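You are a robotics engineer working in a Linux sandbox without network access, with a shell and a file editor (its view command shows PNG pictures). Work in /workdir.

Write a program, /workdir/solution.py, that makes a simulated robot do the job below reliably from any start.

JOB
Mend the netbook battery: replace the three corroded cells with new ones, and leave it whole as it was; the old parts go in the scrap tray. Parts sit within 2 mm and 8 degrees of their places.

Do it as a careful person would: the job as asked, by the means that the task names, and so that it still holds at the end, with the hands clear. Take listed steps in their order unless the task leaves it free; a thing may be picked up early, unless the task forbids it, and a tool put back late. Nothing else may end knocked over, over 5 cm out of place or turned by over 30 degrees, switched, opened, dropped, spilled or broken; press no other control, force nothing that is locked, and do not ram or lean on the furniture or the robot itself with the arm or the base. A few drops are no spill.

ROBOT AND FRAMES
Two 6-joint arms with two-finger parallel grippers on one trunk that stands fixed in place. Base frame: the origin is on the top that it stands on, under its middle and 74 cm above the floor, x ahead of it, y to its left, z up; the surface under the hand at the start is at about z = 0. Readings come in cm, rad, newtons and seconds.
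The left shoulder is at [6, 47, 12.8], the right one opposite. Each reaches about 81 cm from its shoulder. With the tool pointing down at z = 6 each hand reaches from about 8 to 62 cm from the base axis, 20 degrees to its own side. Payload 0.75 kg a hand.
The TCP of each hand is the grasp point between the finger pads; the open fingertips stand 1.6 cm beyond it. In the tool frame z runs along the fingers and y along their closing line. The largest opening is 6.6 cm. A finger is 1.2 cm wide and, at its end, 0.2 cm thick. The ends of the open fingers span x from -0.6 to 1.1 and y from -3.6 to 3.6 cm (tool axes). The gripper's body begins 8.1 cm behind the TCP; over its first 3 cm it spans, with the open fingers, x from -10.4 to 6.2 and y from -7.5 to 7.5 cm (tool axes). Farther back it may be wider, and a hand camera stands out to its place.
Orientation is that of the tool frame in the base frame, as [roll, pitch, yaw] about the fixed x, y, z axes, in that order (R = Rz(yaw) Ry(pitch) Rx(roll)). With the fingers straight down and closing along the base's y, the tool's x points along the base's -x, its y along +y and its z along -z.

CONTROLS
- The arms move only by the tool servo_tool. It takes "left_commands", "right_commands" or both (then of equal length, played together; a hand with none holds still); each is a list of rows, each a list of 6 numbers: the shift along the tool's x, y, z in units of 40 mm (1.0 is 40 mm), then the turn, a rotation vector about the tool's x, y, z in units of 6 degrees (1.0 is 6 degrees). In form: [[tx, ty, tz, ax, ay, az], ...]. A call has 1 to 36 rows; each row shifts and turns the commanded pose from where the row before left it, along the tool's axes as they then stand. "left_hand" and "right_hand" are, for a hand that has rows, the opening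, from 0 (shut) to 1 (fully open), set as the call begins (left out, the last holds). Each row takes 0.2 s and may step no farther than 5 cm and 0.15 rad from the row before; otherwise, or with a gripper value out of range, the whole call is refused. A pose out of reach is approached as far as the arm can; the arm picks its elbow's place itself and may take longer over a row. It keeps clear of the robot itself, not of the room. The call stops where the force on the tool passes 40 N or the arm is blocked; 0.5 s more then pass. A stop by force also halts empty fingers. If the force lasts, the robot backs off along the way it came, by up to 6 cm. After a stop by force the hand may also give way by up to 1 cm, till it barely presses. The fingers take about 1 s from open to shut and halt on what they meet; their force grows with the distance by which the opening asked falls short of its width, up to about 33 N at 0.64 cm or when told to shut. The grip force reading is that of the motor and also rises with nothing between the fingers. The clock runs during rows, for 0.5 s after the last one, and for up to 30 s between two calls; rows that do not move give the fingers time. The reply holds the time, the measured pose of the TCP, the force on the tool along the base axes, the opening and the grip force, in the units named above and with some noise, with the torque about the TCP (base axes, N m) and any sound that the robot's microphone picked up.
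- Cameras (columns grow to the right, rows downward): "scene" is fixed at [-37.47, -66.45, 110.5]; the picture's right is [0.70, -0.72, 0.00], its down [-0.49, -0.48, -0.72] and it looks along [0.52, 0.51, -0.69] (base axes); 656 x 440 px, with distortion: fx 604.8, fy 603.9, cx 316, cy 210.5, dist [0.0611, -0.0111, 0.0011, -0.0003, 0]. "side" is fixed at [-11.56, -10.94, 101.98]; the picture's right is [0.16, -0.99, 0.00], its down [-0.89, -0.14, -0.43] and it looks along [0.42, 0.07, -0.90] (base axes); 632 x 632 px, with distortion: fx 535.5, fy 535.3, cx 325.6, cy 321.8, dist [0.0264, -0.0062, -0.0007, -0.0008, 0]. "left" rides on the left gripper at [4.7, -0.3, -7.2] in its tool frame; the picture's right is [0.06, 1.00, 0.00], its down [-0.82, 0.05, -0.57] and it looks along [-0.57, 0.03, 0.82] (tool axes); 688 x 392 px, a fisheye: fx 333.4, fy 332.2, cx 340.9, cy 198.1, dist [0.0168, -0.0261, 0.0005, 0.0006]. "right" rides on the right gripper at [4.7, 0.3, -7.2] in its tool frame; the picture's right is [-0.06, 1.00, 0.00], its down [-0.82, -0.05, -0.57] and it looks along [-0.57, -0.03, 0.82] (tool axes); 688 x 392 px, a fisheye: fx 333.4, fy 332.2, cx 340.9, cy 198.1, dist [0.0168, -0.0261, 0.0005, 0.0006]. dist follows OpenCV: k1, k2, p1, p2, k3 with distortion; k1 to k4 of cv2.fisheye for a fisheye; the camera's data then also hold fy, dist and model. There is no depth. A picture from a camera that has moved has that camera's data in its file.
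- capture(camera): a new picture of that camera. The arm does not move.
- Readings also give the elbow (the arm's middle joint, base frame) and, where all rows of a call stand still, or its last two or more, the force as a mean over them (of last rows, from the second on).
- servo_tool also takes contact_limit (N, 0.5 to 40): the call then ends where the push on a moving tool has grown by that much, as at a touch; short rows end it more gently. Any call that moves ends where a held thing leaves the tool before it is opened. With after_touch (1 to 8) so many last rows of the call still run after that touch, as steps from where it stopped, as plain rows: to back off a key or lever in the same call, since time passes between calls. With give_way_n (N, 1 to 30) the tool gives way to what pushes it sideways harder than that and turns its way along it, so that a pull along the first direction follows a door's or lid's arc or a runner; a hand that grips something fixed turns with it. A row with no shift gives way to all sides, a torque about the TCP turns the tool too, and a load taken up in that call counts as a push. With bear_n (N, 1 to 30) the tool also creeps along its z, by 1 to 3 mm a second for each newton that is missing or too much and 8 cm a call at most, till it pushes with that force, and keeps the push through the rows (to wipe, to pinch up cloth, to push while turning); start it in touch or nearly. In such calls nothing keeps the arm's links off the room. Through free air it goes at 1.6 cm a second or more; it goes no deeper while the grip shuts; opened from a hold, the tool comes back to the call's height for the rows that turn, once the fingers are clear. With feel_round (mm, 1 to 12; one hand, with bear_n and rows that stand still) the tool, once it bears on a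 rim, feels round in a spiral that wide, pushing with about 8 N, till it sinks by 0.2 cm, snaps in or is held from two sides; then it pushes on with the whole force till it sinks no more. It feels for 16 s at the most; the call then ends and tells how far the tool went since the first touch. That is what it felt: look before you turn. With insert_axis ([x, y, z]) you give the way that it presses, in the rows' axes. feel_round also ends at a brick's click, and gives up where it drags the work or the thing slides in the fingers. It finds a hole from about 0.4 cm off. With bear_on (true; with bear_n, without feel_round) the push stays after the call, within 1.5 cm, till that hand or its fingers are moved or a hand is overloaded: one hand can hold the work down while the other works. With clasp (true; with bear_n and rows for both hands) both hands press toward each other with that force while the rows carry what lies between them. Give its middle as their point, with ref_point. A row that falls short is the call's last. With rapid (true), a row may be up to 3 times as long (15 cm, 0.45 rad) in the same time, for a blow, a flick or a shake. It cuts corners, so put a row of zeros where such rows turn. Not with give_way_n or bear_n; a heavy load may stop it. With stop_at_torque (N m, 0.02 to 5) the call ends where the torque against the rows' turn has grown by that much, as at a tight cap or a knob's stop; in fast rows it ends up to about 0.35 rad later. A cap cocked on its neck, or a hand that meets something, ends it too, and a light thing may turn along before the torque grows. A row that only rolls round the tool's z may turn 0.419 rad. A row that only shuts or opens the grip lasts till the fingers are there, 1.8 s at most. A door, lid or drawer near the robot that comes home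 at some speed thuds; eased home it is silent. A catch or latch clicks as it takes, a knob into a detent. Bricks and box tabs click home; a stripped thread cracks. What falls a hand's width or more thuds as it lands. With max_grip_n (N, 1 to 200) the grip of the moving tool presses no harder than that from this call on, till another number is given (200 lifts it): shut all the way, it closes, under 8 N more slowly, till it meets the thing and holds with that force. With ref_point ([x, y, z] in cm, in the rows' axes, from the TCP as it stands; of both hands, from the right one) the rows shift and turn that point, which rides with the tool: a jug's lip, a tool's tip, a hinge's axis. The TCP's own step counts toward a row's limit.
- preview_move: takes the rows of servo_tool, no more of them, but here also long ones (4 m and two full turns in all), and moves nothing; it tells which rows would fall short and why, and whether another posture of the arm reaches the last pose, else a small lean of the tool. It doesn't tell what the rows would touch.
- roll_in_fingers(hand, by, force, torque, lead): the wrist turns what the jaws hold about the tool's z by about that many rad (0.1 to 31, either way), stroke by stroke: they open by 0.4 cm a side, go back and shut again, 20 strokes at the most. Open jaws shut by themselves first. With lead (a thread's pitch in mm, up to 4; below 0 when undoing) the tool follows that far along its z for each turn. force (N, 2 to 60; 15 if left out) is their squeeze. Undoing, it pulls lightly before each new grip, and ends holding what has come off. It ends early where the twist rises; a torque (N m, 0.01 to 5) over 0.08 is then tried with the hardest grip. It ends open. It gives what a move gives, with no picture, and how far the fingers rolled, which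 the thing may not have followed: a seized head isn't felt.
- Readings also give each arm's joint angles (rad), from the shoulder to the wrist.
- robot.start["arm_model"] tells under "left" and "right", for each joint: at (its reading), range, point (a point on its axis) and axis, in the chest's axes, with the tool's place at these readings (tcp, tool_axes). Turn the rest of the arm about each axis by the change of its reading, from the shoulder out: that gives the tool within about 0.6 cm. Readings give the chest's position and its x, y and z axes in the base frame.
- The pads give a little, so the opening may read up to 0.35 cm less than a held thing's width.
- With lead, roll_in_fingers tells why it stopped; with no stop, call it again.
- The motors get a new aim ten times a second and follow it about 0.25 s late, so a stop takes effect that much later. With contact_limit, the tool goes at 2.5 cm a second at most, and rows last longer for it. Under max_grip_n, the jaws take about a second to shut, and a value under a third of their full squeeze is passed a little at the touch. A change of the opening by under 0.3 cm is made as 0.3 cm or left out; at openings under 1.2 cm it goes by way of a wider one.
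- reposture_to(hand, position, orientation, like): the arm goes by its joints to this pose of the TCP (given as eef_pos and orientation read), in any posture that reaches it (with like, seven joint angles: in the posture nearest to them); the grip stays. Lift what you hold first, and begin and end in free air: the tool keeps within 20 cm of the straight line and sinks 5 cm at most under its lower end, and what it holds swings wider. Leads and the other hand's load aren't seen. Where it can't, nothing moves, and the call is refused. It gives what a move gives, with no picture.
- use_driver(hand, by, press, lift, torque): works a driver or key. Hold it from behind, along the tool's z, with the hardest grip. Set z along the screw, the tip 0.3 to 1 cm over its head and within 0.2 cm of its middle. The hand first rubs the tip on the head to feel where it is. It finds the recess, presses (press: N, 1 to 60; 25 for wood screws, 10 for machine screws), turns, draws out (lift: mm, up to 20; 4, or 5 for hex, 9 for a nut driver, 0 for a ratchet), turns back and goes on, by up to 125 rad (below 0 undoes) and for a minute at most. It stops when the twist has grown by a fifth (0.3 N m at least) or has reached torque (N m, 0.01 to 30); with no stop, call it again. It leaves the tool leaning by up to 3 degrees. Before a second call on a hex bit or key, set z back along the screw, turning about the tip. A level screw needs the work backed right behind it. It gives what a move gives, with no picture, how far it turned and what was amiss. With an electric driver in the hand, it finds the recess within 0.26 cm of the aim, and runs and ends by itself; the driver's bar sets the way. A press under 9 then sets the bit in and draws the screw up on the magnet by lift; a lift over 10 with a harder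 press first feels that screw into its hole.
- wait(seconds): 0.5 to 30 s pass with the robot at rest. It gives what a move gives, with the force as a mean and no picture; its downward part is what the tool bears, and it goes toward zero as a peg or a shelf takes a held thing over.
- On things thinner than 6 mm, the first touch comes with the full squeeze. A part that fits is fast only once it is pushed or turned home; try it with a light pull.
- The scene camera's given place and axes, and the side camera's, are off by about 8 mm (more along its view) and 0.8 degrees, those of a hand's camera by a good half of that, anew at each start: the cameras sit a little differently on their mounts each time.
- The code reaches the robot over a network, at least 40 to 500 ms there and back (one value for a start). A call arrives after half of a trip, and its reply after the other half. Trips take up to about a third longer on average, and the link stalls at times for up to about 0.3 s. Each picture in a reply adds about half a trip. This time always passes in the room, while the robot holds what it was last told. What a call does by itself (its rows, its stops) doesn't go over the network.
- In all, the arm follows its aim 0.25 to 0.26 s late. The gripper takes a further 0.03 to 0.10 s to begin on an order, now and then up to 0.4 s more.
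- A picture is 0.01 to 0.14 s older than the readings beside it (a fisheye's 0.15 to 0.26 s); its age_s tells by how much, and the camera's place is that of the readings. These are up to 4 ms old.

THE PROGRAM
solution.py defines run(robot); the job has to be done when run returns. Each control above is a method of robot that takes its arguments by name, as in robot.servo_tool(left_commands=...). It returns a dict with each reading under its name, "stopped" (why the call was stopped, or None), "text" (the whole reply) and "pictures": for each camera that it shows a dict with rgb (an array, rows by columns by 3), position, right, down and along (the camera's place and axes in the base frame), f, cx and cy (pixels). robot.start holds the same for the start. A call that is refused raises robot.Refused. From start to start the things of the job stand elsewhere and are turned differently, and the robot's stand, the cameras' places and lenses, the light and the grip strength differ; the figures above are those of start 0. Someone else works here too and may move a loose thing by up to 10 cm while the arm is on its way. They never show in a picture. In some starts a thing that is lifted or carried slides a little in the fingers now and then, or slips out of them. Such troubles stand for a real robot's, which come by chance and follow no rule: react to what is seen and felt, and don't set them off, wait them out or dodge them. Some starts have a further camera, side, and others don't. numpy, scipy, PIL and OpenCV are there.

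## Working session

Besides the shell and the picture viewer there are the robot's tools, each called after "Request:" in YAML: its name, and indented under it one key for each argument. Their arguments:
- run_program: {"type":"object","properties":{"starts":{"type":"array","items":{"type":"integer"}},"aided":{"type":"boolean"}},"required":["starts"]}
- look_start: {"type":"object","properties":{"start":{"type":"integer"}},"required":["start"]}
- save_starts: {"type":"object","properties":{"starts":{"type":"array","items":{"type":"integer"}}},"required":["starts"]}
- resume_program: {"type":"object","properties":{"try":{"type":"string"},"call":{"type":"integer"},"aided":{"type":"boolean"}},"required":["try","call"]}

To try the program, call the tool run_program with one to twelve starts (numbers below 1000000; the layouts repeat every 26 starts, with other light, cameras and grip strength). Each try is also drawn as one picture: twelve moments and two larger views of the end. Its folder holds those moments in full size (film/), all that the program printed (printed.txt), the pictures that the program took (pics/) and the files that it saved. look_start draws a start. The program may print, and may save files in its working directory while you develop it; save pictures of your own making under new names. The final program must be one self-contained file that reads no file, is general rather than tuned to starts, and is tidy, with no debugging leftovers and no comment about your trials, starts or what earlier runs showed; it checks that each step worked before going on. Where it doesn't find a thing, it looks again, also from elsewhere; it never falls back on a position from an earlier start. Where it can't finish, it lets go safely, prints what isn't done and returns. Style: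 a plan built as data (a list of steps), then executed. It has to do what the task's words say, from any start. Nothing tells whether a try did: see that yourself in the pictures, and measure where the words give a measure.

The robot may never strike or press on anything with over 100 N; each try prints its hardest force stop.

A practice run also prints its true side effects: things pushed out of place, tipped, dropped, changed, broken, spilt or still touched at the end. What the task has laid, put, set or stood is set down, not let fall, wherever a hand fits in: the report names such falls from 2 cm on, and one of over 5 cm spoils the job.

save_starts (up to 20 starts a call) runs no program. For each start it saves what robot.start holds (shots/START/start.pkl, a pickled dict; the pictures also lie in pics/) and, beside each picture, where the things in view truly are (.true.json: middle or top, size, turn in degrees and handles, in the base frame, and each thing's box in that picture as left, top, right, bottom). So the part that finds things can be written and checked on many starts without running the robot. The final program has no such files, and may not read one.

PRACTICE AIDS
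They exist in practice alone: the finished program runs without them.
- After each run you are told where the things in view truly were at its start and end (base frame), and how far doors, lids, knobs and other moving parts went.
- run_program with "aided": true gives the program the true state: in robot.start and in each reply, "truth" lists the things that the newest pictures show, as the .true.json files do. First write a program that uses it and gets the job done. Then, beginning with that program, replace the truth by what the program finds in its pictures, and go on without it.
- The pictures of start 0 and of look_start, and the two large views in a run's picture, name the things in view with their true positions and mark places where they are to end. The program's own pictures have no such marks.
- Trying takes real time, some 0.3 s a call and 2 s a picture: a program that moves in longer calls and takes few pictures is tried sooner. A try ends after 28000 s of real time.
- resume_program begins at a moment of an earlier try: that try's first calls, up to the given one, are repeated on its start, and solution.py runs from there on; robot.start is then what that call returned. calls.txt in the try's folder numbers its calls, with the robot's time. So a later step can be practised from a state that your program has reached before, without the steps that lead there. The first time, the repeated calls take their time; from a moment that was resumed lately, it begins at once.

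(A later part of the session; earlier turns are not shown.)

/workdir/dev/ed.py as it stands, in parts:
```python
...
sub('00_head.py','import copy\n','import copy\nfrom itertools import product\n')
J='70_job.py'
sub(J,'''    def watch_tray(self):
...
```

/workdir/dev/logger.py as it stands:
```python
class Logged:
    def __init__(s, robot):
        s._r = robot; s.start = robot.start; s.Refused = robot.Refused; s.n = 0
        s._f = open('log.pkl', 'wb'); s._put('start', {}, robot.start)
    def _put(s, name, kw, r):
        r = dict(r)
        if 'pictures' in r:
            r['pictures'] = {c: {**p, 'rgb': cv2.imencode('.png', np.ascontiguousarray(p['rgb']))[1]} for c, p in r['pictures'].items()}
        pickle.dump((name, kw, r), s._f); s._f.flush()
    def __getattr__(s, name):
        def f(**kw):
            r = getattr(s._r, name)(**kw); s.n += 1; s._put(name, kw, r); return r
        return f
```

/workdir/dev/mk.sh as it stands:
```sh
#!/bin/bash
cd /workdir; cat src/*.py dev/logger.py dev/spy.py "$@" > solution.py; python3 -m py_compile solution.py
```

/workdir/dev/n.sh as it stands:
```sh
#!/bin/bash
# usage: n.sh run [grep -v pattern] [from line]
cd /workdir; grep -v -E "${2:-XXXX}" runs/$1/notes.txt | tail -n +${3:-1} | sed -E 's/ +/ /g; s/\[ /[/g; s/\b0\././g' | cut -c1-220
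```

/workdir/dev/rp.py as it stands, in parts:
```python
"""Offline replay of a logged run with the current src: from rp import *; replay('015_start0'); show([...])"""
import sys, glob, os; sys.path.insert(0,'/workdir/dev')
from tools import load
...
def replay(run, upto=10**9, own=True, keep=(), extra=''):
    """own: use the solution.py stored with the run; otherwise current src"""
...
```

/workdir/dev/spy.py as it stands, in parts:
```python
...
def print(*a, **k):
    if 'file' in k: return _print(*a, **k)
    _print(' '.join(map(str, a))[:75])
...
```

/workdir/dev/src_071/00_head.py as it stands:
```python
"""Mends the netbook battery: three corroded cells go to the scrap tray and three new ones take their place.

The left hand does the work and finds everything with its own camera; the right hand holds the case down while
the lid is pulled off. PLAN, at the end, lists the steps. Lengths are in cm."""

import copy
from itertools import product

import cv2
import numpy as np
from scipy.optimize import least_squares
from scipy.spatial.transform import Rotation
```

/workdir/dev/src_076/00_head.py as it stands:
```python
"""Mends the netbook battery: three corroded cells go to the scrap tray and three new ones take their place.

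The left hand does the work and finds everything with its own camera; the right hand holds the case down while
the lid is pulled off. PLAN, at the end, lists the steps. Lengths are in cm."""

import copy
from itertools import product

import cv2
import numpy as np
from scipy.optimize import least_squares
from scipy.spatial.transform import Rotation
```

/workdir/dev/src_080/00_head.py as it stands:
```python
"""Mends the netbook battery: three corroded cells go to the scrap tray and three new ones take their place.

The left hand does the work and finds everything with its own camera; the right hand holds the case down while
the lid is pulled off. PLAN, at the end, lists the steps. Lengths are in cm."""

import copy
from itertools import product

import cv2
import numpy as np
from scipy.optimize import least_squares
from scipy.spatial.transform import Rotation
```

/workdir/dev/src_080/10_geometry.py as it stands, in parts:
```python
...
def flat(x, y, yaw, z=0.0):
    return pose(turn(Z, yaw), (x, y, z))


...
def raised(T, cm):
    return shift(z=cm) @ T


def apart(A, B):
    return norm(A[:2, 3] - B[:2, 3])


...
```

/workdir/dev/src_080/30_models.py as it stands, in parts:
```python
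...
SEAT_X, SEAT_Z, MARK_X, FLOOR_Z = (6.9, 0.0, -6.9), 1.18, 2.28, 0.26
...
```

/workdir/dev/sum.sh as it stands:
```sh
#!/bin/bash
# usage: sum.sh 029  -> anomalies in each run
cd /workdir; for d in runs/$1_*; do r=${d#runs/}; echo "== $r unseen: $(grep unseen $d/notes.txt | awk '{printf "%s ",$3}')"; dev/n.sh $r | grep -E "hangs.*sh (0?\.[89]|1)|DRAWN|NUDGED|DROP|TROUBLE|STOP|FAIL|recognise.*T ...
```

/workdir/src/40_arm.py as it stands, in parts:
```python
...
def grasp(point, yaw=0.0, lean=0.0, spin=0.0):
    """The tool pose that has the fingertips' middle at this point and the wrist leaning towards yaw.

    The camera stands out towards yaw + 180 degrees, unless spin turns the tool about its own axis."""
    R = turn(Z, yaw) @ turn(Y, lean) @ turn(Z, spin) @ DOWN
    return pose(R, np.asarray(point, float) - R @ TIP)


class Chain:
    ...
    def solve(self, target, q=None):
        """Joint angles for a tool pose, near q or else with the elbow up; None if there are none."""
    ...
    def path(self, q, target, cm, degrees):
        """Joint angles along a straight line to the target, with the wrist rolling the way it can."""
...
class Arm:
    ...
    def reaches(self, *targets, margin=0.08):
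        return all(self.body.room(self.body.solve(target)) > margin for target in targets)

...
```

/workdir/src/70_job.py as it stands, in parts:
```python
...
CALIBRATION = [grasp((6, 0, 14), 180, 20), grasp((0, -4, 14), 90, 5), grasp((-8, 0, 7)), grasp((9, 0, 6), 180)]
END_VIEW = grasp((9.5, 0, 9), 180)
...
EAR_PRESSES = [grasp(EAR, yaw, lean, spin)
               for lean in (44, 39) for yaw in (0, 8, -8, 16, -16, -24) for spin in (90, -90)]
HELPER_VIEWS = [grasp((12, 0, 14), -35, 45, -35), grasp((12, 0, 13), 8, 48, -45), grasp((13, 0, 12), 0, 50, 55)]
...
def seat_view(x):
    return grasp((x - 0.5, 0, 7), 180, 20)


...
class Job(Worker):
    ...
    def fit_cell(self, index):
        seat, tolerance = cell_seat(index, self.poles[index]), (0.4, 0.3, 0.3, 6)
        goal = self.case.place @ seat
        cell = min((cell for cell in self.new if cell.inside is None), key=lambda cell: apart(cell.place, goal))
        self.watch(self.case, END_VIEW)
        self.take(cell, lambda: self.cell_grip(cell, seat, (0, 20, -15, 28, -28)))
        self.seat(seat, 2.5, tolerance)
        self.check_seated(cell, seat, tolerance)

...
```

```bash
cd /workdir; python3 - <<'E'
import sys
sys.path.insert(0,'/workdir/dev'); from sub import *
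sub('70_job.py','''        cell = min((cell for cell in self.new if cell.inside is None), key=lambda cell: apart(cell.place, goal))
''','''        spare = [cell for cell in self.new if cell.inside is None or apart(cell.place, goal) < 2]
        cell = min(spare, key=lambda cell: apart(cell.place, goal))
''')
E
grep -l "pole marks cannot" runs/*/printed.txt | head
cat > dev/t61.py <<'E'
import sys; sys.path.insert(0,'/workdir/dev')
from rp import *
import numpy as np
G=replay('080_start353',24); j=G['_job']; g=type('g',(),G); globals().update({k:v for k,v in G.items() if not k.startswith('_') and k not in ('G','j','L')})
for a in (j.arm,j.helper): a.body=a.motors
print('x y yaw | helper room, views | left: calib, pull, end, cells, seatviews, board, lid, press')
for yaw in (-90,-110,-70):
 for x in (20.6,25.6,30.6,35.6,40.6):
  for y in (8,13,18,23,28,33):
    if yaw!=-90 and (x not in (25.6,35.6) or y not in (18,28)): continue
    C=flat(x,y,yaw); h=j.helper; A=j.arm
    room=max(min(h.body.room(h.body.solve(raised(C@t,z))) for z in (0,6)) for t in EAR_PRESSES)
    nv=sum(h.reaches(C@v) for v in HELPER_VIEWS)
    r=lambda *T: int(A.reaches(*[C@t for t in T],margin=0.05))
    print(x,y,yaw,'| %.2f'%room,nv,'|',sum(r(v) for v in CALIBRATION), r(grasp((10,0,1.6),180,22),grasp((10,0,6.5),180,22)), r(END_VIEW),
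      sum(max(r(grasp((s,0,.8),yw,l),grasp((s,0,6),yw,l)) for yw in (0,180) for l in (20,0)) for s in SEAT_X), sum(r(seat_view(s)) for s in SEAT_X), r(grasp((0,0,2.5),180),grasp((0,0,6),180)), r(grasp((3,0,1.6),180),grasp((3,0,6),180)))
E
python3 dev/t61.py 2>&1 | tail -42
```

```text
log ends
x y yaw | helper room, views | left: calib, pull, end, cells, seatviews, bo
20.6 8 -90 | 0.42 3 | 4 1 1 3 3 1 1
20.6 13 -90 | 0.40 3 | 4 1 1 3 3 1 1
20.6 18 -90 | 0.41 3 | 4 1 1 3 2 1 1
20.6 23 -90 | 0.46 3 | 4 1 1 3 3 1 1
20.6 28 -90 | 0.43 2 | 1 1 1 3 2 1 1
20.6 33 -90 | 0.33 2 | 2 1 1 3 2 0 1
25.6 8 -90 | 0.51 3 | 4 1 1 3 3 1 1
25.6 13 -90 | 0.49 3 | 4 1 1 3 3 1 1
25.6 18 -90 | 0.51 3 | 4 1 1 3 3 1 1
25.6 23 -90 | 0.50 3 | 4 1 1 3 3 1 1
25.6 28 -90 | 0.41 2 | 4 1 1 3 3 1 1
25.6 33 -90 | 0.29 2 | 4 1 1 3 3 1 1
30.6 8 -90 | 0.60 3 | 4 1 1 3 3 1 1
30.6 13 -90 | 0.58 3 | 4 1 1 3 3 1 1
30.6 18 -90 | 0.55 3 | 4 1 1 3 3 1 1
30.6 23 -90 | 0.47 3 | 4 1 1 3 3 1 1
30.6 28 -90 | 0.38 3 | 4 1 1 3 3 1 1
30.6 33 -90 | 0.22 2 | 4 1 1 3 3 1 1
35.6 8 -90 | 0.66 3 | 4 1 1 3 3 1 1
35.6 13 -90 | 0.56 3 | 4 1 1 3 3 1 1
35.6 18 -90 | 0.50 3 | 4 1 1 3 3 1 1
35.6 23 -90 | 0.42 3 | 4 1 1 3 3 1 1
35.6 28 -90 | 0.32 2 | 4 1 1 3 3 1 1
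35.6 33 -90 | 0.10 1 | 4 1 1 3 3 1 1
40.6 8 -90 | 0.60 3 | 3 1 0 3 3 1 1
40.6 13 -90 | 0.54 3 | 4 1 1 3 3 1 1
40.6 18 -90 | 0.46 3 | 4 1 1 3 3 1 1
40.6 23 -90 | 0.38 3 | 4 1 1 3 3 1 1
40.6 28 -90 | 0.24 2 | 4 1 1 3 3 1 1
40.6 33 -90 | -inf 0 | 4 1 1 3 3 1 1
25.6 18 -110 | 0.37 2 | 4 1 1 3 3 1 1
25.6 28 -110 | 0.42 3 | 4 1 1 3 3 1 1
35.6 18 -110 | 0.33 2 | 4 1 1 3 3 1 1
35.6 28 -110 | 0.35 3 | 4 1 1 3 3 1 1
25.6 18 -70 | 0.53 3 | 4 1 1 3 3 1 1
25.6 28 -70 | 0.35 3 | 4 1 1 3 3 1 1
35.6 18 -70 | 0.46 2 | 4 1 1 3 3 1 1
35.6 28 -70 | 0.15 1 | 4 1 1 3 3 1 1
```

```bash
cd /workdir; cp -r src dev/src_089; dev/mk.sh; awk 'length>120' src/*.py
```

```text
(no output)
```

Request:
run_program:
  starts: [364,365,366,367,368,369,370,371,372,373,374,375]

```text
start 364: the program ran to its end; ended at 598 s after 381 calls; force stops 0; side effects: none; picture: runs/089_start364/film.png
truly, at the start (base frame, cm): green cell middle [36.2, 26.8, 0.9], turned 53.0 degrees; green cell middle [17.1, 20.0, 0.9], turned -59.0 degrees; green cell middle [17.7, 31.1, 0.9], turned -153.0 degrees; battery lid middle [25.6, 18.0, 2.2], turned -90.0 degrees; scrap tray top [25.5, -5.8, 0.4], turned -118.0 degrees; scrap tray middle [25.5, -5.8, 1.2], turned -118.0 degrees; battery case middle [25.6, 18.0, 1.4], turned -90.0 degrees; cell rest middle [27.6, 41.5, 0.7], turned -90.0 degrees; battery leaflet middle [56.0, 8.8, 13.3], turned -94.0 degrees
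truly, at the end (base frame, cm): green cell middle [25.6, 17.8, 1.2], turned -91.0 degrees; green cell middle [25.5, 10.8, 1.2], turned -91.0 degrees; green cell middle [25.7, 24.6, 1.2], turned -91.0 degrees; battery lid middle [25.6, 17.8, 2.2], turned -91.0 degrees; corroded cell middle [25.1, -5.8, 1.3], turned -119.0 degrees; corroded cell middle [27.8, -7.2, 1.3], turned -118.0 degrees; corroded cell middle [22.8, -4.4, 1.3], turned -118.0 degrees; scrap tray top [25.5, -5.8, 0.4], turned -118.0 degrees; battery case middle [25.6, 17.8, 1.4], turned -91.0 degrees; cell rest middle [27.6, 41.5, 0.7], turned -90.0 degrees; scrap tray middle [25.5, -5.8, 1.2], turned -118.0 degrees; battery leaflet middle [56.0, 8.8, 13.3], turned -94.0 degrees
lay new cell 1 in, red end to plus: the new cell is not where it was
The battery is mended.

start 365: the program ran to its end; ended at 603 s after 355 calls; force stops 0; side effects: none; picture: runs/089_start365/film.png
truly, at the start (base frame, cm): green cell middle [25.7, 35.4, 0.9], turned -139.0 degrees; green cell middle [27.4, 20.0, 0.9], turned 59.0 degrees; green cell middle [11.5, 28.5, 0.9], turned 61.0 degrees; battery lid middle [20.6, 18.0, 2.2], turned -90.0 degrees; scrap tray top [23.5, -10.0, 0.4], turned -59.0 degrees; scrap tray middle [23.5, -10.0, 1.2], turned -59.0 degrees; battery leaflet middle [49.1, 15.0, 13.3], turned -95.0 degrees; cell rest middle [25.4, 43.0, 0.7], turned -82.0 degrees; battery case middle [20.6, 18.0, 1.4], turned -90.0 degrees
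truly, at the end (base frame, cm): green cell middle [20.7, 24.8, 1.2], turned -90.0 degrees; green cell middle [20.6, 11.0, 1.2], turned -91.0 degrees; green cell middle [20.7, 17.9, 1.2], turned -91.0 degrees; battery lid middle [20.7, 17.9, 2.2], turned -91.0 degrees; corroded cell middle [22.4, -9.4, 1.3], turned 121.0 degrees; corroded cell middle [26.1, -8.6, 1.3], turned -58.0 degrees; corroded cell middle [20.5, -12.1, 1.3], turned -59.0 degrees; scrap tray top [23.5, -10.0, 0.4], turned -59.0 degrees; cell rest middle [25.4, 43.0, 0.7], turned -82.0 degrees; battery case middle [20.7, 17.9, 1.4], turned -91.0 degrees; battery leaflet middle [49.1, 15.0, 13.3], turned -95.0 degrees; scrap tray middle [23.5, -10.0, 1.2], turned -59.0 degrees
The battery is mended.

start 366: the program ran to its end; ended at 632 s after 380 calls; force stops 0; side effects: none; picture: runs/089_start366/film.png
truly, at the start (base frame, cm): green cell middle [37.5, 20.9, 0.9], turned -126.0 degrees; green cell middle [18.3, 18.5, 0.9], turned -30.0 degrees; green cell middle [22.1, 26.7, 0.9], turned 52.0 degrees; battery lid middle [30.6, 18.0, 2.2], turned -90.0 degrees; scrap tray top [21.7, -6.1, 0.4], turned -67.0 degrees; scrap tray middle [21.7, -6.1, 1.2], turned -67.0 degrees; battery case middle [30.6, 18.0, 1.4], turned -90.0 degrees; battery leaflet middle [53.7, 9.4, 13.3], turned -95.0 degrees; cell rest middle [32.6, 41.5, 0.7], turned -90.0 degrees
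truly, at the end (base frame, cm): green cell middle [30.6, 11.0, 1.2], turned -89.0 degrees; green cell middle [30.4, 24.9, 1.2], turned -89.0 degrees; green cell middle [30.5, 17.9, 1.2], turned -89.0 degrees; battery lid middle [30.5, 17.9, 2.2], turned -89.0 degrees; corroded cell middle [21.7, -6.5, 1.3], turned -67.0 degrees; corroded cell middle [24.3, -5.2, 1.3], turned -66.0 degrees; corroded cell middle [18.8, -7.7, 1.3], turned -67.0 degrees; scrap tray top [22.0, -6.0, 0.4], turned -67.0 degrees; cell rest middle [32.6, 41.5, 0.7], turned -90.0 degrees; battery case middle [30.5, 17.9, 1.4], turned -89.0 degrees; scrap tray middle [22.0, -6.0, 1.2], turned -67.0 degrees; battery leaflet middle [53.7, 9.4, 13.3], turned -95.0 degrees
put corroded cell 2 in the scrap tray: the corroded cell slipped out of the
lay new cell 2 in, red end to plus: the new cell is not where it was
The battery is mended.

start 367: the program ran to its end; ended at 589 s after 354 calls; force stops 0; side effects: none; picture: runs/089_start367/film.png
truly, at the start (base frame, cm): green cell middle [46.9, 29.2, 0.9], turned -38.0 degrees; green cell middle [41.7, 18.3, 0.9], turned 72.0 degrees; green cell middle [45.9, 39.7, 0.9], turned -109.0 degrees; battery lid middle [35.6, 23.0, 2.2], turned -90.0 degrees; scrap tray top [28.4, -4.4, 0.4], turned -110.0 degrees; cell rest middle [37.6, 46.5, 0.7], turned -90.0 degrees; battery case middle [35.6, 23.0, 1.4], turned -90.0 degrees; battery leaflet middle [63.6, 22.0, 13.3], turned -83.0 degrees
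truly, at the end (base frame, cm): green cell middle [35.3, 22.0, 1.2], turned -88.0 degrees; green cell middle [35.5, 15.2, 1.2], turned -88.0 degrees; green cell middle [35.1, 28.9, 1.2], turned -89.0 degrees; battery lid middle [35.3, 22.1, 2.2], turned -88.0 degrees; corroded cell middle [28.4, -4.5, 1.3], turned -109.0 degrees; corroded cell middle [31.3, -5.8, 1.3], turned -110.0 degrees; corroded cell middle [25.2, -3.5, 1.3], turned -110.0 degrees; scrap tray top [28.4, -4.6, 0.4], turned -110.0 degrees; battery case middle [35.3, 22.1, 1.4], turned -88.0 degrees; cell rest middle [37.6, 46.5, 0.7], turned -90.0 degrees; scrap tray middle [28.4, -4.6, 1.2], turned -110.0 degrees; battery leaflet middle [63.6, 22.0, 13.3], turned -83.0 degrees
The battery is mended.

start 368: the program ran to its end; ended at 496 s after 334 calls; force stops 0; side effects: none; picture: runs/089_start368/film.png
truly, at the start (base frame, cm): green cell middle [45.8, 49.3, 0.9], turned -174.0 degrees; green cell middle [40.0, 17.9, 0.9], turned -104.0 degrees; green cell middle [23.1, 29.2, 0.9], turned -69.0 degrees; battery lid middle [30.6, 18.0, 2.2], turned -90.0 degrees; scrap tray top [29.9, -6.2, 0.4], turned -67.0 degrees; scrap tray middle [29.9, -6.2, 1.2], turned -67.0 degrees; battery case middle [30.6, 18.0, 1.4], turned -90.0 degrees; cell rest middle [32.6, 41.5, 0.7], turned -90.0 degrees; battery leaflet middle [57.9, 13.1, 13.3], turned -94.0 degrees
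truly, at the end (base frame, cm): green cell middle [30.2, 24.8, 1.2], turned -89.0 degrees; green cell middle [30.3, 11.0, 1.2], turned -89.0 degrees; green cell middle [30.3, 17.9, 1.2], turned -89.0 degrees; battery lid middle [30.2, 17.9, 2.2], turned -89.0 degrees; corroded cell middle [30.0, -6.4, 1.3], turned -76.0 degrees; corroded cell middle [26.8, -7.0, 1.3], turned -77.0 degrees; corroded cell middle [32.9, -5.2, 1.3], turned -67.0 degrees; scrap tray top [30.0, -6.1, 0.4], turned -67.0 degrees; battery case middle [30.2, 17.9, 1.4], turned -89.0 degrees; cell rest middle [32.6, 41.5, 0.7], turned -90.0 degrees; scrap tray middle [30.0, -6.1, 1.2], turned -67.0 degrees; battery leaflet middle [57.9, 13.1, 13.3], turned -94.0 degrees
The battery is mended.

start 369: the program ran to its end; ended at 659 s after 362 calls; force stops 0; side effects: none; picture: runs/089_start369/film.png
truly, at the start (base frame, cm): green cell middle [37.9, 22.6, 0.9], turned -83.0 degrees; green cell middle [24.4, 5.8, 0.9], turned 118.0 degrees; green cell middle [10.1, 23.6, 0.9], turned 30.0 degrees; battery lid middle [30.6, 18.0, 2.2], turned -90.0 degrees; scrap tray top [29.7, -7.5, 0.4], turned -59.0 degrees; scrap tray middle [29.7, -7.5, 1.2], turned -59.0 degrees; cell rest middle [32.6, 41.5, 0.7], turned -90.0 degrees; battery case middle [30.6, 18.0, 1.4], turned -90.0 degrees; battery leaflet middle [59.8, 8.8, 13.3], turned -89.0 degrees
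truly, at the end (base frame, cm): green cell middle [30.4, 17.7, 1.2], turned -90.0 degrees; green cell middle [30.5, 10.8, 1.2], turned -90.0 degrees; green cell middle [30.5, 24.6, 1.2], turned -90.0 degrees; battery lid middle [30.5, 17.7, 2.2], turned -90.0 degrees; corroded cell middle [29.5, -7.7, 1.3], turned -59.0 degrees; corroded cell middle [32.6, -6.0, 1.3], turned -58.0 degrees; corroded cell middle [27.2, -9.4, 1.3], turned -59.0 degrees; scrap tray top [29.7, -7.6, 0.4], turned -59.0 degrees; battery case middle [30.5, 17.7, 1.4], turned -90.0 degrees; cell rest middle [32.6, 41.5, 0.7], turned -90.0 degrees; scrap tray middle [29.7, -7.6, 1.2], turned -59.0 degrees; battery leaflet middle [59.8, 8.8, 13.3], turned -89.0 degrees
The battery is mended.

start 370: the program ran to its end; ended at 609 s after 346 calls; force stops 0; side effects: none; picture: runs/089_start370/film.png
truly, at the start (base frame, cm): green cell middle [38.3, 28.7, 0.9], turned 94.0 degrees; green cell middle [19.1, 25.5, 0.9], turned -96.0 degrees; green cell middle [9.6, 32.4, 0.9], turned -112.0 degrees; battery lid middle [30.6, 18.0, 2.2], turned -90.0 degrees; scrap tray top [19.0, 3.5, 0.4], turned -96.0 degrees; cell rest middle [32.6, 41.5, 0.7], turned -90.0 degrees; battery case middle [30.6, 18.0, 1.4], turned -90.0 degrees; battery leaflet middle [53.1, 6.0, 13.3], turned -85.0 degrees
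truly, at the end (base frame, cm): green cell middle [30.2, 18.0, 1.2], turned -89.0 degrees; green cell middle [30.4, 11.0, 1.2], turned -89.0 degrees; green cell middle [30.1, 24.9, 1.2], turned -89.0 degrees; battery lid middle [30.3, 17.9, 2.2], turned -89.0 degrees; corroded cell middle [18.6, 3.5, 1.3], turned 85.0 degrees; corroded cell middle [21.9, 3.2, 1.3], turned 85.0 degrees; corroded cell middle [16.0, 4.1, 1.3], turned 83.0 degrees; scrap tray top [19.0, 3.5, 0.4], turned -96.0 degrees; battery case middle [30.3, 17.9, 1.4], turned -89.0 degrees; cell rest middle [32.6, 41.5, 0.7], turned -90.0 degrees; scrap tray middle [19.0, 3.5, 1.2], turned -96.0 degrees; battery leaflet middle [53.1, 6.0, 13.3], turned -85.0 degrees
The battery is mended.

start 371: the program ran to its end; ended at 586 s after 379 calls; force stops 0; side effects: none; picture: runs/089_start371/film.png
truly, at the start (base frame, cm): green cell middle [12.5, 25.7, 0.9], turned 161.0 degrees; green cell middle [20.4, 14.0, 0.9], turned -10.0 degrees; green cell middle [38.7, 4.5, 0.9], turned -95.0 degrees; battery lid middle [30.6, 18.0, 2.2], turned -90.0 degrees; scrap tray top [24.7, -6.5, 0.4], turned -108.0 degrees; cell rest middle [32.6, 41.5, 0.7], turned -90.0 degrees; battery case middle [30.6, 18.0, 1.4], turned -90.0 degrees; battery leaflet middle [56.2, 24.0, 13.3], turned -91.0 degrees
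truly, at the end (base frame, cm): green cell middle [30.7, 24.7, 1.2], turned -88.0 degrees; green cell middle [31.0, 17.9, 1.2], turned -88.0 degrees; green cell middle [31.3, 11.0, 1.2], turned -88.0 degrees; battery lid middle [31.0, 17.8, 2.2], turned -88.0 degrees; corroded cell middle [25.1, -6.8, 1.3], turned -107.0 degrees; corroded cell middle [28.3, -7.8, 1.3], turned -107.0 degrees; corroded cell middle [22.0, -5.8, 1.3], turned -108.0 degrees; scrap tray top [24.7, -6.5, 0.4], turned -108.0 degrees; cell rest middle [32.6, 41.5, 0.7], turned -90.0 degrees; battery case middle [31.0, 17.8, 1.4], turned -88.0 degrees; battery leaflet middle [56.2, 24.0, 13.3], turned -91.0 degrees; scrap tray middle [24.7, -6.5, 1.2], turned -108.0 degrees
put corroded cell 2 in the scrap tray: the corroded cell slipped out of the
put corroded cell 2 in the scrap tray: the fingers missed the corroded cell
The battery is mended.

start 372: the program ran to its end; ended at 471 s after 322 calls; force stops 0; side effects: none; picture: runs/089_start372/film.png
truly, at the start (base frame, cm): green cell middle [40.1, 11.7, 0.9], turned -14.0 degrees; green cell middle [41.1, 49.7, 0.9], turned -47.0 degrees; green cell middle [38.5, 35.3, 0.9], turned -62.0 degrees; battery lid middle [30.6, 23.0, 2.2], turned -90.0 degrees; scrap tray top [38.8, -5.0, 0.4], turned -74.0 degrees; cell rest middle [30.2, 49.3, 0.7], turned -87.0 degrees; battery case middle [30.6, 23.0, 1.4], turned -90.0 degrees; battery leaflet middle [61.2, 26.7, 13.3], turned -92.0 degrees
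truly, at the end (base frame, cm): green cell middle [30.4, 16.0, 1.2], turned -90.0 degrees; green cell middle [30.5, 29.9, 1.2], turned -90.0 degrees; green cell middle [30.5, 23.0, 1.2], turned -90.0 degrees; battery lid middle [30.5, 22.9, 2.2], turned -90.0 degrees; corroded cell middle [39.6, -5.0, 1.3], turned -74.0 degrees; corroded cell middle [42.2, -4.2, 1.3], turned -74.0 degrees; corroded cell middle [36.2, -6.1, 1.3], turned -74.0 degrees; scrap tray top [38.8, -5.0, 0.4], turned -74.0 degrees; battery case middle [30.5, 22.9, 1.4], turned -90.0 degrees; cell rest middle [30.2, 49.3, 0.7], turned -87.0 degrees; battery leaflet middle [61.2, 26.7, 13.3], turned -92.0 degrees; scrap tray middle [38.8, -5.0, 1.2], turned -74.0 degrees
The battery is mended.

start 373: the program ran to its end; ended at 484 s after 362 calls; force stops 0; side effects: none; picture: runs/089_start373/film.png
truly, at the start (base frame, cm): green cell middle [37.9, 21.8, 0.9], turned 91.0 degrees; green cell middle [34.0, 53.6, 0.9], turned -45.0 degrees; green cell middle [21.2, 45.8, 0.9], turned -92.0 degrees; battery lid middle [30.6, 18.0, 2.2], turned -90.0 degrees; scrap tray top [31.3, -7.5, 0.4], turned -73.0 degrees; cell rest middle [32.6, 41.5, 0.7], turned -90.0 degrees; battery case middle [30.6, 18.0, 1.4], turned -90.0 degrees; battery leaflet middle [58.2, 9.2, 13.3], turned -95.0 degrees
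truly, at the end (base frame, cm): green cell middle [30.8, 10.5, 1.2], turned -90.0 degrees; green cell middle [30.8, 24.3, 1.1], turned -90.0 degrees; green cell middle [30.8, 17.4, 1.2], turned -90.0 degrees; battery lid middle [30.8, 17.4, 2.2], turned -90.0 degrees; corroded cell middle [31.0, -7.8, 1.3], turned -83.0 degrees; corroded cell middle [27.7, -8.1, 1.3], turned -82.0 degrees; corroded cell middle [34.2, -6.9, 1.3], turned -73.0 degrees; scrap tray top [31.4, -7.5, 0.4], turned -73.0 degrees; cell rest middle [32.6, 41.5, 0.7], turned -90.0 degrees; battery case middle [30.8, 17.4, 1.4], turned -90.0 degrees; scrap tray middle [31.4, -7.5, 1.2], turned -73.0 degrees; battery leaflet middle [58.2, 9.2, 13.3], turned -95.0 degrees
The battery is mended.

start 374: the program ran to its end; ended at 576 s after 432 calls; force stops 0; side effects: none; picture: runs/089_start374/film.png
truly, at the start (base frame, cm): green cell middle [49.5, 22.7, 0.9], turned -99.0 degrees; green cell middle [46.9, 33.1, 0.9], turned 164.0 degrees; green cell middle [42.6, 49.9, 0.9], turned -22.0 degrees; battery lid middle [35.6, 18.0, 2.2], turned -90.0 degrees; scrap tray top [41.3, -8.9, 0.4], turned -96.0 degrees; cell rest middle [37.6, 41.5, 0.7], turned -90.0 degrees; battery case middle [35.6, 18.0, 1.4], turned -90.0 degrees; battery leaflet middle [65.0, 15.8, 13.3], turned -96.0 degrees; scrap tray middle [41.3, -8.9, 1.2], turned -96.0 degrees
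truly, at the end (base frame, cm): green cell middle [35.8, 10.5, 1.2], turned -88.0 degrees; green cell middle [35.6, 17.4, 1.2], turned -88.0 degrees; green cell middle [35.3, 24.3, 1.2], turned -88.0 degrees; battery lid middle [35.6, 17.4, 2.2], turned -88.0 degrees; corroded cell middle [45.7, -8.7, 1.3], turned -92.0 degrees; corroded cell middle [41.8, -9.3, 1.3], turned -96.0 degrees; corroded cell middle [38.0, -7.9, 1.3], turned -96.0 degrees; scrap tray top [41.5, -9.1, 0.4], turned -96.0 degrees; cell rest middle [37.6, 41.5, 0.7], turned -90.0 degrees; battery case middle [35.6, 17.4, 1.4], turned -88.0 degrees; scrap tray middle [41.5, -9.1, 1.2], turned -96.0 degrees; battery leaflet middle [65.0, 15.8, 13.3], turned -96.0 degrees
lay new cell 2 in, red end to plus: the new cell slipped out of the fingers
lay new cell 3 in, red end to plus: the new cell slipped out of the fingers
lay new cell 3 in, red end to plus: the new cell slipped out of the fingers
put the lid on: the lid slipped out of the fingers
The battery is mended.

start 375: the program ran to its end; ended at 530 s after 355 calls; force stops 0; side effects: none; picture: runs/089_start375/film.png
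truly, at the start (base frame, cm): green cell middle [46.9, 15.6, 0.9], turned -61.0 degrees; green cell middle [22.9, 22.3, 0.9], turned 57.0 degrees; green cell middle [58.6, 43.3, 0.9], turned -10.0 degrees; battery lid middle [35.6, 18.0, 2.2], turned -90.0 degrees; scrap tray top [31.8, -7.3, 0.4], turned -114.0 degrees; battery case middle [35.6, 18.0, 1.4], turned -90.0 degrees; cell rest middle [37.6, 41.5, 0.7], turned -90.0 degrees; battery leaflet middle [64.3, 12.0, 13.3], turned -98.0 degrees; scrap tray middle [31.8, -7.3, 1.2], turned -114.0 degrees
truly, at the end (base frame, cm): green cell middle [35.9, 10.8, 1.2], turned -89.0 degrees; green cell middle [35.9, 17.7, 1.2], turned -89.0 degrees; green cell middle [35.8, 24.5, 1.2], turned -90.0 degrees; battery lid middle [35.9, 17.6, 2.3], turned -89.0 degrees; corroded cell middle [31.9, -7.4, 1.3], turned -123.0 degrees; corroded cell middle [34.9, -7.8, 1.3], turned -114.0 degrees; corroded cell middle [29.3, -6.2, 1.3], turned -114.0 degrees; scrap tray top [31.8, -7.3, 0.4], turned -114.0 degrees; cell rest middle [37.6, 41.5, 0.7], turned -90.0 degrees; battery case middle [35.9, 17.6, 1.4], turned -89.0 degrees; scrap tray middle [31.8, -7.3, 1.2], turned -114.0 degrees; battery leaflet middle [64.3, 12.0, 13.3], turned -98.0 degrees
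The battery is mended.
```

```bash
cd /workdir; dev/sum.sh 089 110 | grep -v "^==.*xx" | head -60
```

```text
== 089_start364 unseen: -0.04 -0.14 -0.32 -0.34 
[182] refit new cell FAIL (17.52 20.54 .82 y-58.3) sh .00 iv 1.00 n 4
[182] TROUBLE the new cell is not where it was ['fit_cell:1766', 'take:1405', 'close_on:1351']
[187] refit new cell FAIL (17.52 20.54 .82 y-58.3) sh .00 iv 1.00 n 4
[189] recognise new cell True (13.11 23.86 .87 y-49.9)
== 089_start365 unseen: -0.09 -0.07 -0.09 -0.08 
== 089_start366 unseen: -0.02 -0.05 -0.01 -0.17 -0.16 
[130] STOP left stopped in row 12 (left hand): the held thing left the tool; the commanded pose is now the mea
[130] TROUBLE the corroded cell slipped out of the fingers ['scrap:1706', 'travel:1178', 'go:1143', 'check_hol
[136] recognise corroded cell True (27.15 19.58 .92 y-165.9)
[239] refit new cell FAIL (21.88 26.68 .82 y52.6) sh .00 iv 1.00 n 0
[239] TROUBLE the new cell is not where it was ['fit_cell:1766', 'take:1405', 'close_on:1351']
[244] refit new cell FAIL (21.88 26.68 .82 y52.6) sh .00 iv 1.00 n 0
[246] recognise new cell True (24.21 33.04 .88 y53.8)
== 089_start367 unseen: 0.01 -0.11 -0.19 -0.21 
[207] refit new cell FAIL (45.83 29.78 .88 y-36.6) sh .00 iv 1.00 n 0
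[213] recognise new cell True (47.99 19.95 .87 y-105.4)
== 089_start368 unseen: 0.06 0.03 -0.03 -0.01 
== 089_start369 unseen: 0.07 0.11 0.03 0.01 
== 089_start370 unseen: -0.12 -0.22 -0.23 -0.17 
== 089_start371 unseen: -0.01 0.02 -0.08 -0.13 -0.11 
[124] STOP left stopped in row 5 (left hand): the held thing left the tool; the commanded pose is now the meas
[124] TROUBLE the corroded cell slipped out of the fingers ['scrap:1703', 'take:1407', '_spy_lift:1985', 'lift
[134] recognise corroded cell True (31.51 17.06 3.50 y-87.9 p-7.4)
[148] TROUBLE the fingers missed the corroded cell ['scrap:1703', 'take:1405', 'close_on:1367']
[243] refit new cell FAIL (20.94 13.93 .88 y-9.9) sh .00 iv 1.00 n 3
[246] recognise new cell True (13.54 18.74 .87 y-29.1)
== 089_start372 unseen: -0.09 -0.07 -0.11 -0.12 
== 089_start373 unseen: -0.05 -0.04 -0.08 -0.08 
[290] lower False (30.34 16.43 2.13 y-90.8) [.16 .18 .66 .54]
== 089_start374 unseen: -0.11 -0.10 -0.26 -0.23 
[221] STOP left stopped in row 10 (left hand): the held thing left the tool; the commanded pose is now the mea
[221] TROUBLE the new cell slipped out of the fingers ['fit_cell:1767', 'seat:1468', 'watch:1290', 'travel:117
[225] recognise new cell True (39.74 25.20 1.23 y-149.3 p9.4)
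[273] STOP left stopped in row 8 (left hand): the held thing left the tool; the commanded pose is now the meas
[273] TROUBLE the new cell slipped out of the fingers ['fit_cell:1766', 'take:1407', '_spy_lift:1985', 'lift:1
[277] recognise new cell True (42.50 47.78 .84 y-25.0)
[290] STOP left stopped in row 7 (left hand): the held thing left the tool; the commanded pose is now the meas
[290] TROUBLE the new cell slipped out of the fingers ['fit_cell:1767', 'seat:1468', 'watch:1290', 'travel:117
[294] recognise new cell True (37.80 41.94 .93 y-14.7)
[318] lower False (35.74 23.93 1.27 y-89.0) [.31 .13 1.09 22.73]
[376] STOP left stopped in row 7 (left hand): the held thing left the tool; the commanded pose is now the meas
[376] TROUBLE the lid slipped out of the fingers ['put_lid_on:1798', 'take:1407', '_spy_lift:1985', 'lift:1386
[380] recognise lid True (28.90 16.71 -.00 y-91.6)
== 089_start375 unseen: -0.08 -0.03 -0.24 -0.18 
[179] refit new cell FAIL (46.66 14.93 .88 y-62.3) sh .04 iv 1.00 n 8
[181] recognise new cell True (47.57 22.49 .87 y-116.4)
```

```bash
cd /workdir; python3 - <<'E'
import glob,ast,re,collections
parts=[open(f).read().strip('\n') for f in sorted(glob.glob('src/*.py'))]
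for f,p in zip(sorted(glob.glob('src/*.py')),parts):
    open(f,'w').write(p+('\n' if f.endswith('70_job.py') else '\n\n' if f.endswith('00_head.py') else '\n\n\n'))
src=''.join(open(f).read() for f in sorted(glob.glob('src/*.py')))
t=ast.parse(src)
loads=collections.Counter(n.id for n in ast.walk(t) if isinstance(n,ast.Name) and isinstance(n.ctx,ast.Load))
attrs=collections.Counter(n.attr for n in ast.walk(t) if isinstance(n,ast.Attribute) and isinstance(n.ctx,ast.Load))
for n in t.body:
    names=[n.name] if isinstance(n,(ast.FunctionDef,ast.ClassDef)) else [x.id for x in ast.walk(n) if isinstance(x,ast.Name) and isinstance(x.ctx,ast.Store)] if isinstance(n,ast.Assign) else [a.asname or a.name for a in n.names] if isinstance(n,(ast.Import,ast.ImportFrom)) else []
    for x in names:
        if not loads[x] and x!='run': print('unused',x)
    if isinstance(n,ast.ClassDef):
        for m in n.body:
            if isinstance(m,ast.FunctionDef) and not attrs[m.name] and not m.name.startswith('__'): print('unused method',m.name)
for n in ast.walk(t):
    if isinstance(n,ast.Attribute) and isinstance(n.ctx,ast.Store) and not attrs[n.attr]: print('unread attr',n.attr)
    if isinstance(n,ast.FunctionDef):
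        L={x.id for x in ast.walk(n) if isinstance(x,ast.Name) and isinstance(x.ctx,ast.Load)}
        for x in {x.id for x in ast.walk(n) if isinstance(x,ast.Name) and isinstance(x.ctx,ast.Store)}|{a.arg for a in n.args.args}:
            if x not in L and not x.startswith('_') and x!='self': print('unused local',n.name,x)
print(len(src.splitlines()), max(map(len,src.splitlines())), re.findall(r'open\(|pickle|truth|imwrite|sleep|\n\n\n\n',src))
E
cat src/*.py > solution.py; python3 -c "import ast;ast.parse(open('solution.py').read())"; cp solution.py dev/final_v2.py; grep -n "#" solution.py | grep -v "# -----" | cut -c1-170
```

```text
unused local pattern_matches row
1900 120 []
91:# Each kind of edge: colour weights that read higher inside than outside, and the least step.
92:# A spotted thing's edge is any change of colour.
377:TIP = np.array([0.44, 0.0, 1.45])  # middle of the fingertips, in the tool frame
383:# The outside of the fingers when they are open round a cell.
416:# Each part's x runs along it, towards the plus end. A cell's origin is its middle, the others' their underside.
420:TRAY_FLOOR, CELL_AREA = 0.4, 10.5  # the area is that of a cell's wrapper, seen from above
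510:JOINTS = [0, 1, 3, 4, 5, 6]  # the third entry of a joint list is not a joint on these arms
513:UPPER_ARM, WALL_GAP = 30.0, 7.8  # its length, and how far its top may swing out beside the shoulder
514:STRETCHED, WRIST_REACH = 0.3, 59.8  # the elbow's angle when all but straight, and the wrist's distance then
515:STIFFNESS = np.array([65.0, 260.0, 230.0, 18.0, 55.0, 15.0])  # N m per rad
661:            self.other.aim = self.other.read_pose  # a stop lets both hands go slack
663:            if "left the tool" not in str(reply["stopped"]):  # a slip tells of no obstacle
785:        # The arm may have crept on since its last reading; the camera's stated pose tells where to.
829:GRID = 0.25  # cm per cell of a map
830:TABLE = np.array([[-4.0, -28.0], [72.0, 72.0]])  # the part of the table that is mapped
831:LYING = spread((1.0, 1.0, 0.08), (0.4, 0.3, 6))  # how well the pose of a thing on the table is known
833:BESIDE_SHOULDER = 52.0  # from this y on, pale wood is taken for a wall rather than for glare
1030:CARRY_Z, HOVER_Z = 4.0, 6.0  # heights of a carried thing's underside and of empty fingertips on the way
1036:NEAR = spread((0.5, 0.5, 0.12), (0.4, 0.3, 4))  # how well a thing's pose is known once it has been found
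1037:ASKEW = spread((0.5, 0.5, 0.4), (4, 6, 4))  # the same for a thing that lies on another
1039:HELD = spread((0.6, 0.08, 0.4), (0.7, 8, 1.5))  # how far a thing may sit from where the fingers took it
1042:CELL_OPENING = 2.05  # fingers that open wider beside a cell wedge between the case's walls
1107:        self.held, self.hold = None, None  # the thing in the fingers and its pose in the tool frame
1204:            return lid_label  # the lid's dark outline would merge with the case's
1284:        asides = (-10, 10) if self.held else (0,)  # a held thing covers the middle of the picture
1457:            slope = abs(slope_of(self.tool_for(goal) @ self.hold))  # of a thing that has swung too far to be held level
1470:            # The held thing hides its seat, so the case is first measured from beside its end.
1492:            # An end that has stayed high was caught, so the next try aims a little away from it.
1501:# Viewpoints in the battery's frame, whose x points towards the right arm.
1508:HANDS_APART = 64  # degrees between the two hands as the lid is pulled
1712:        self.rise(extra=0.8)  # the way to the tray leads over the case's dividers
```

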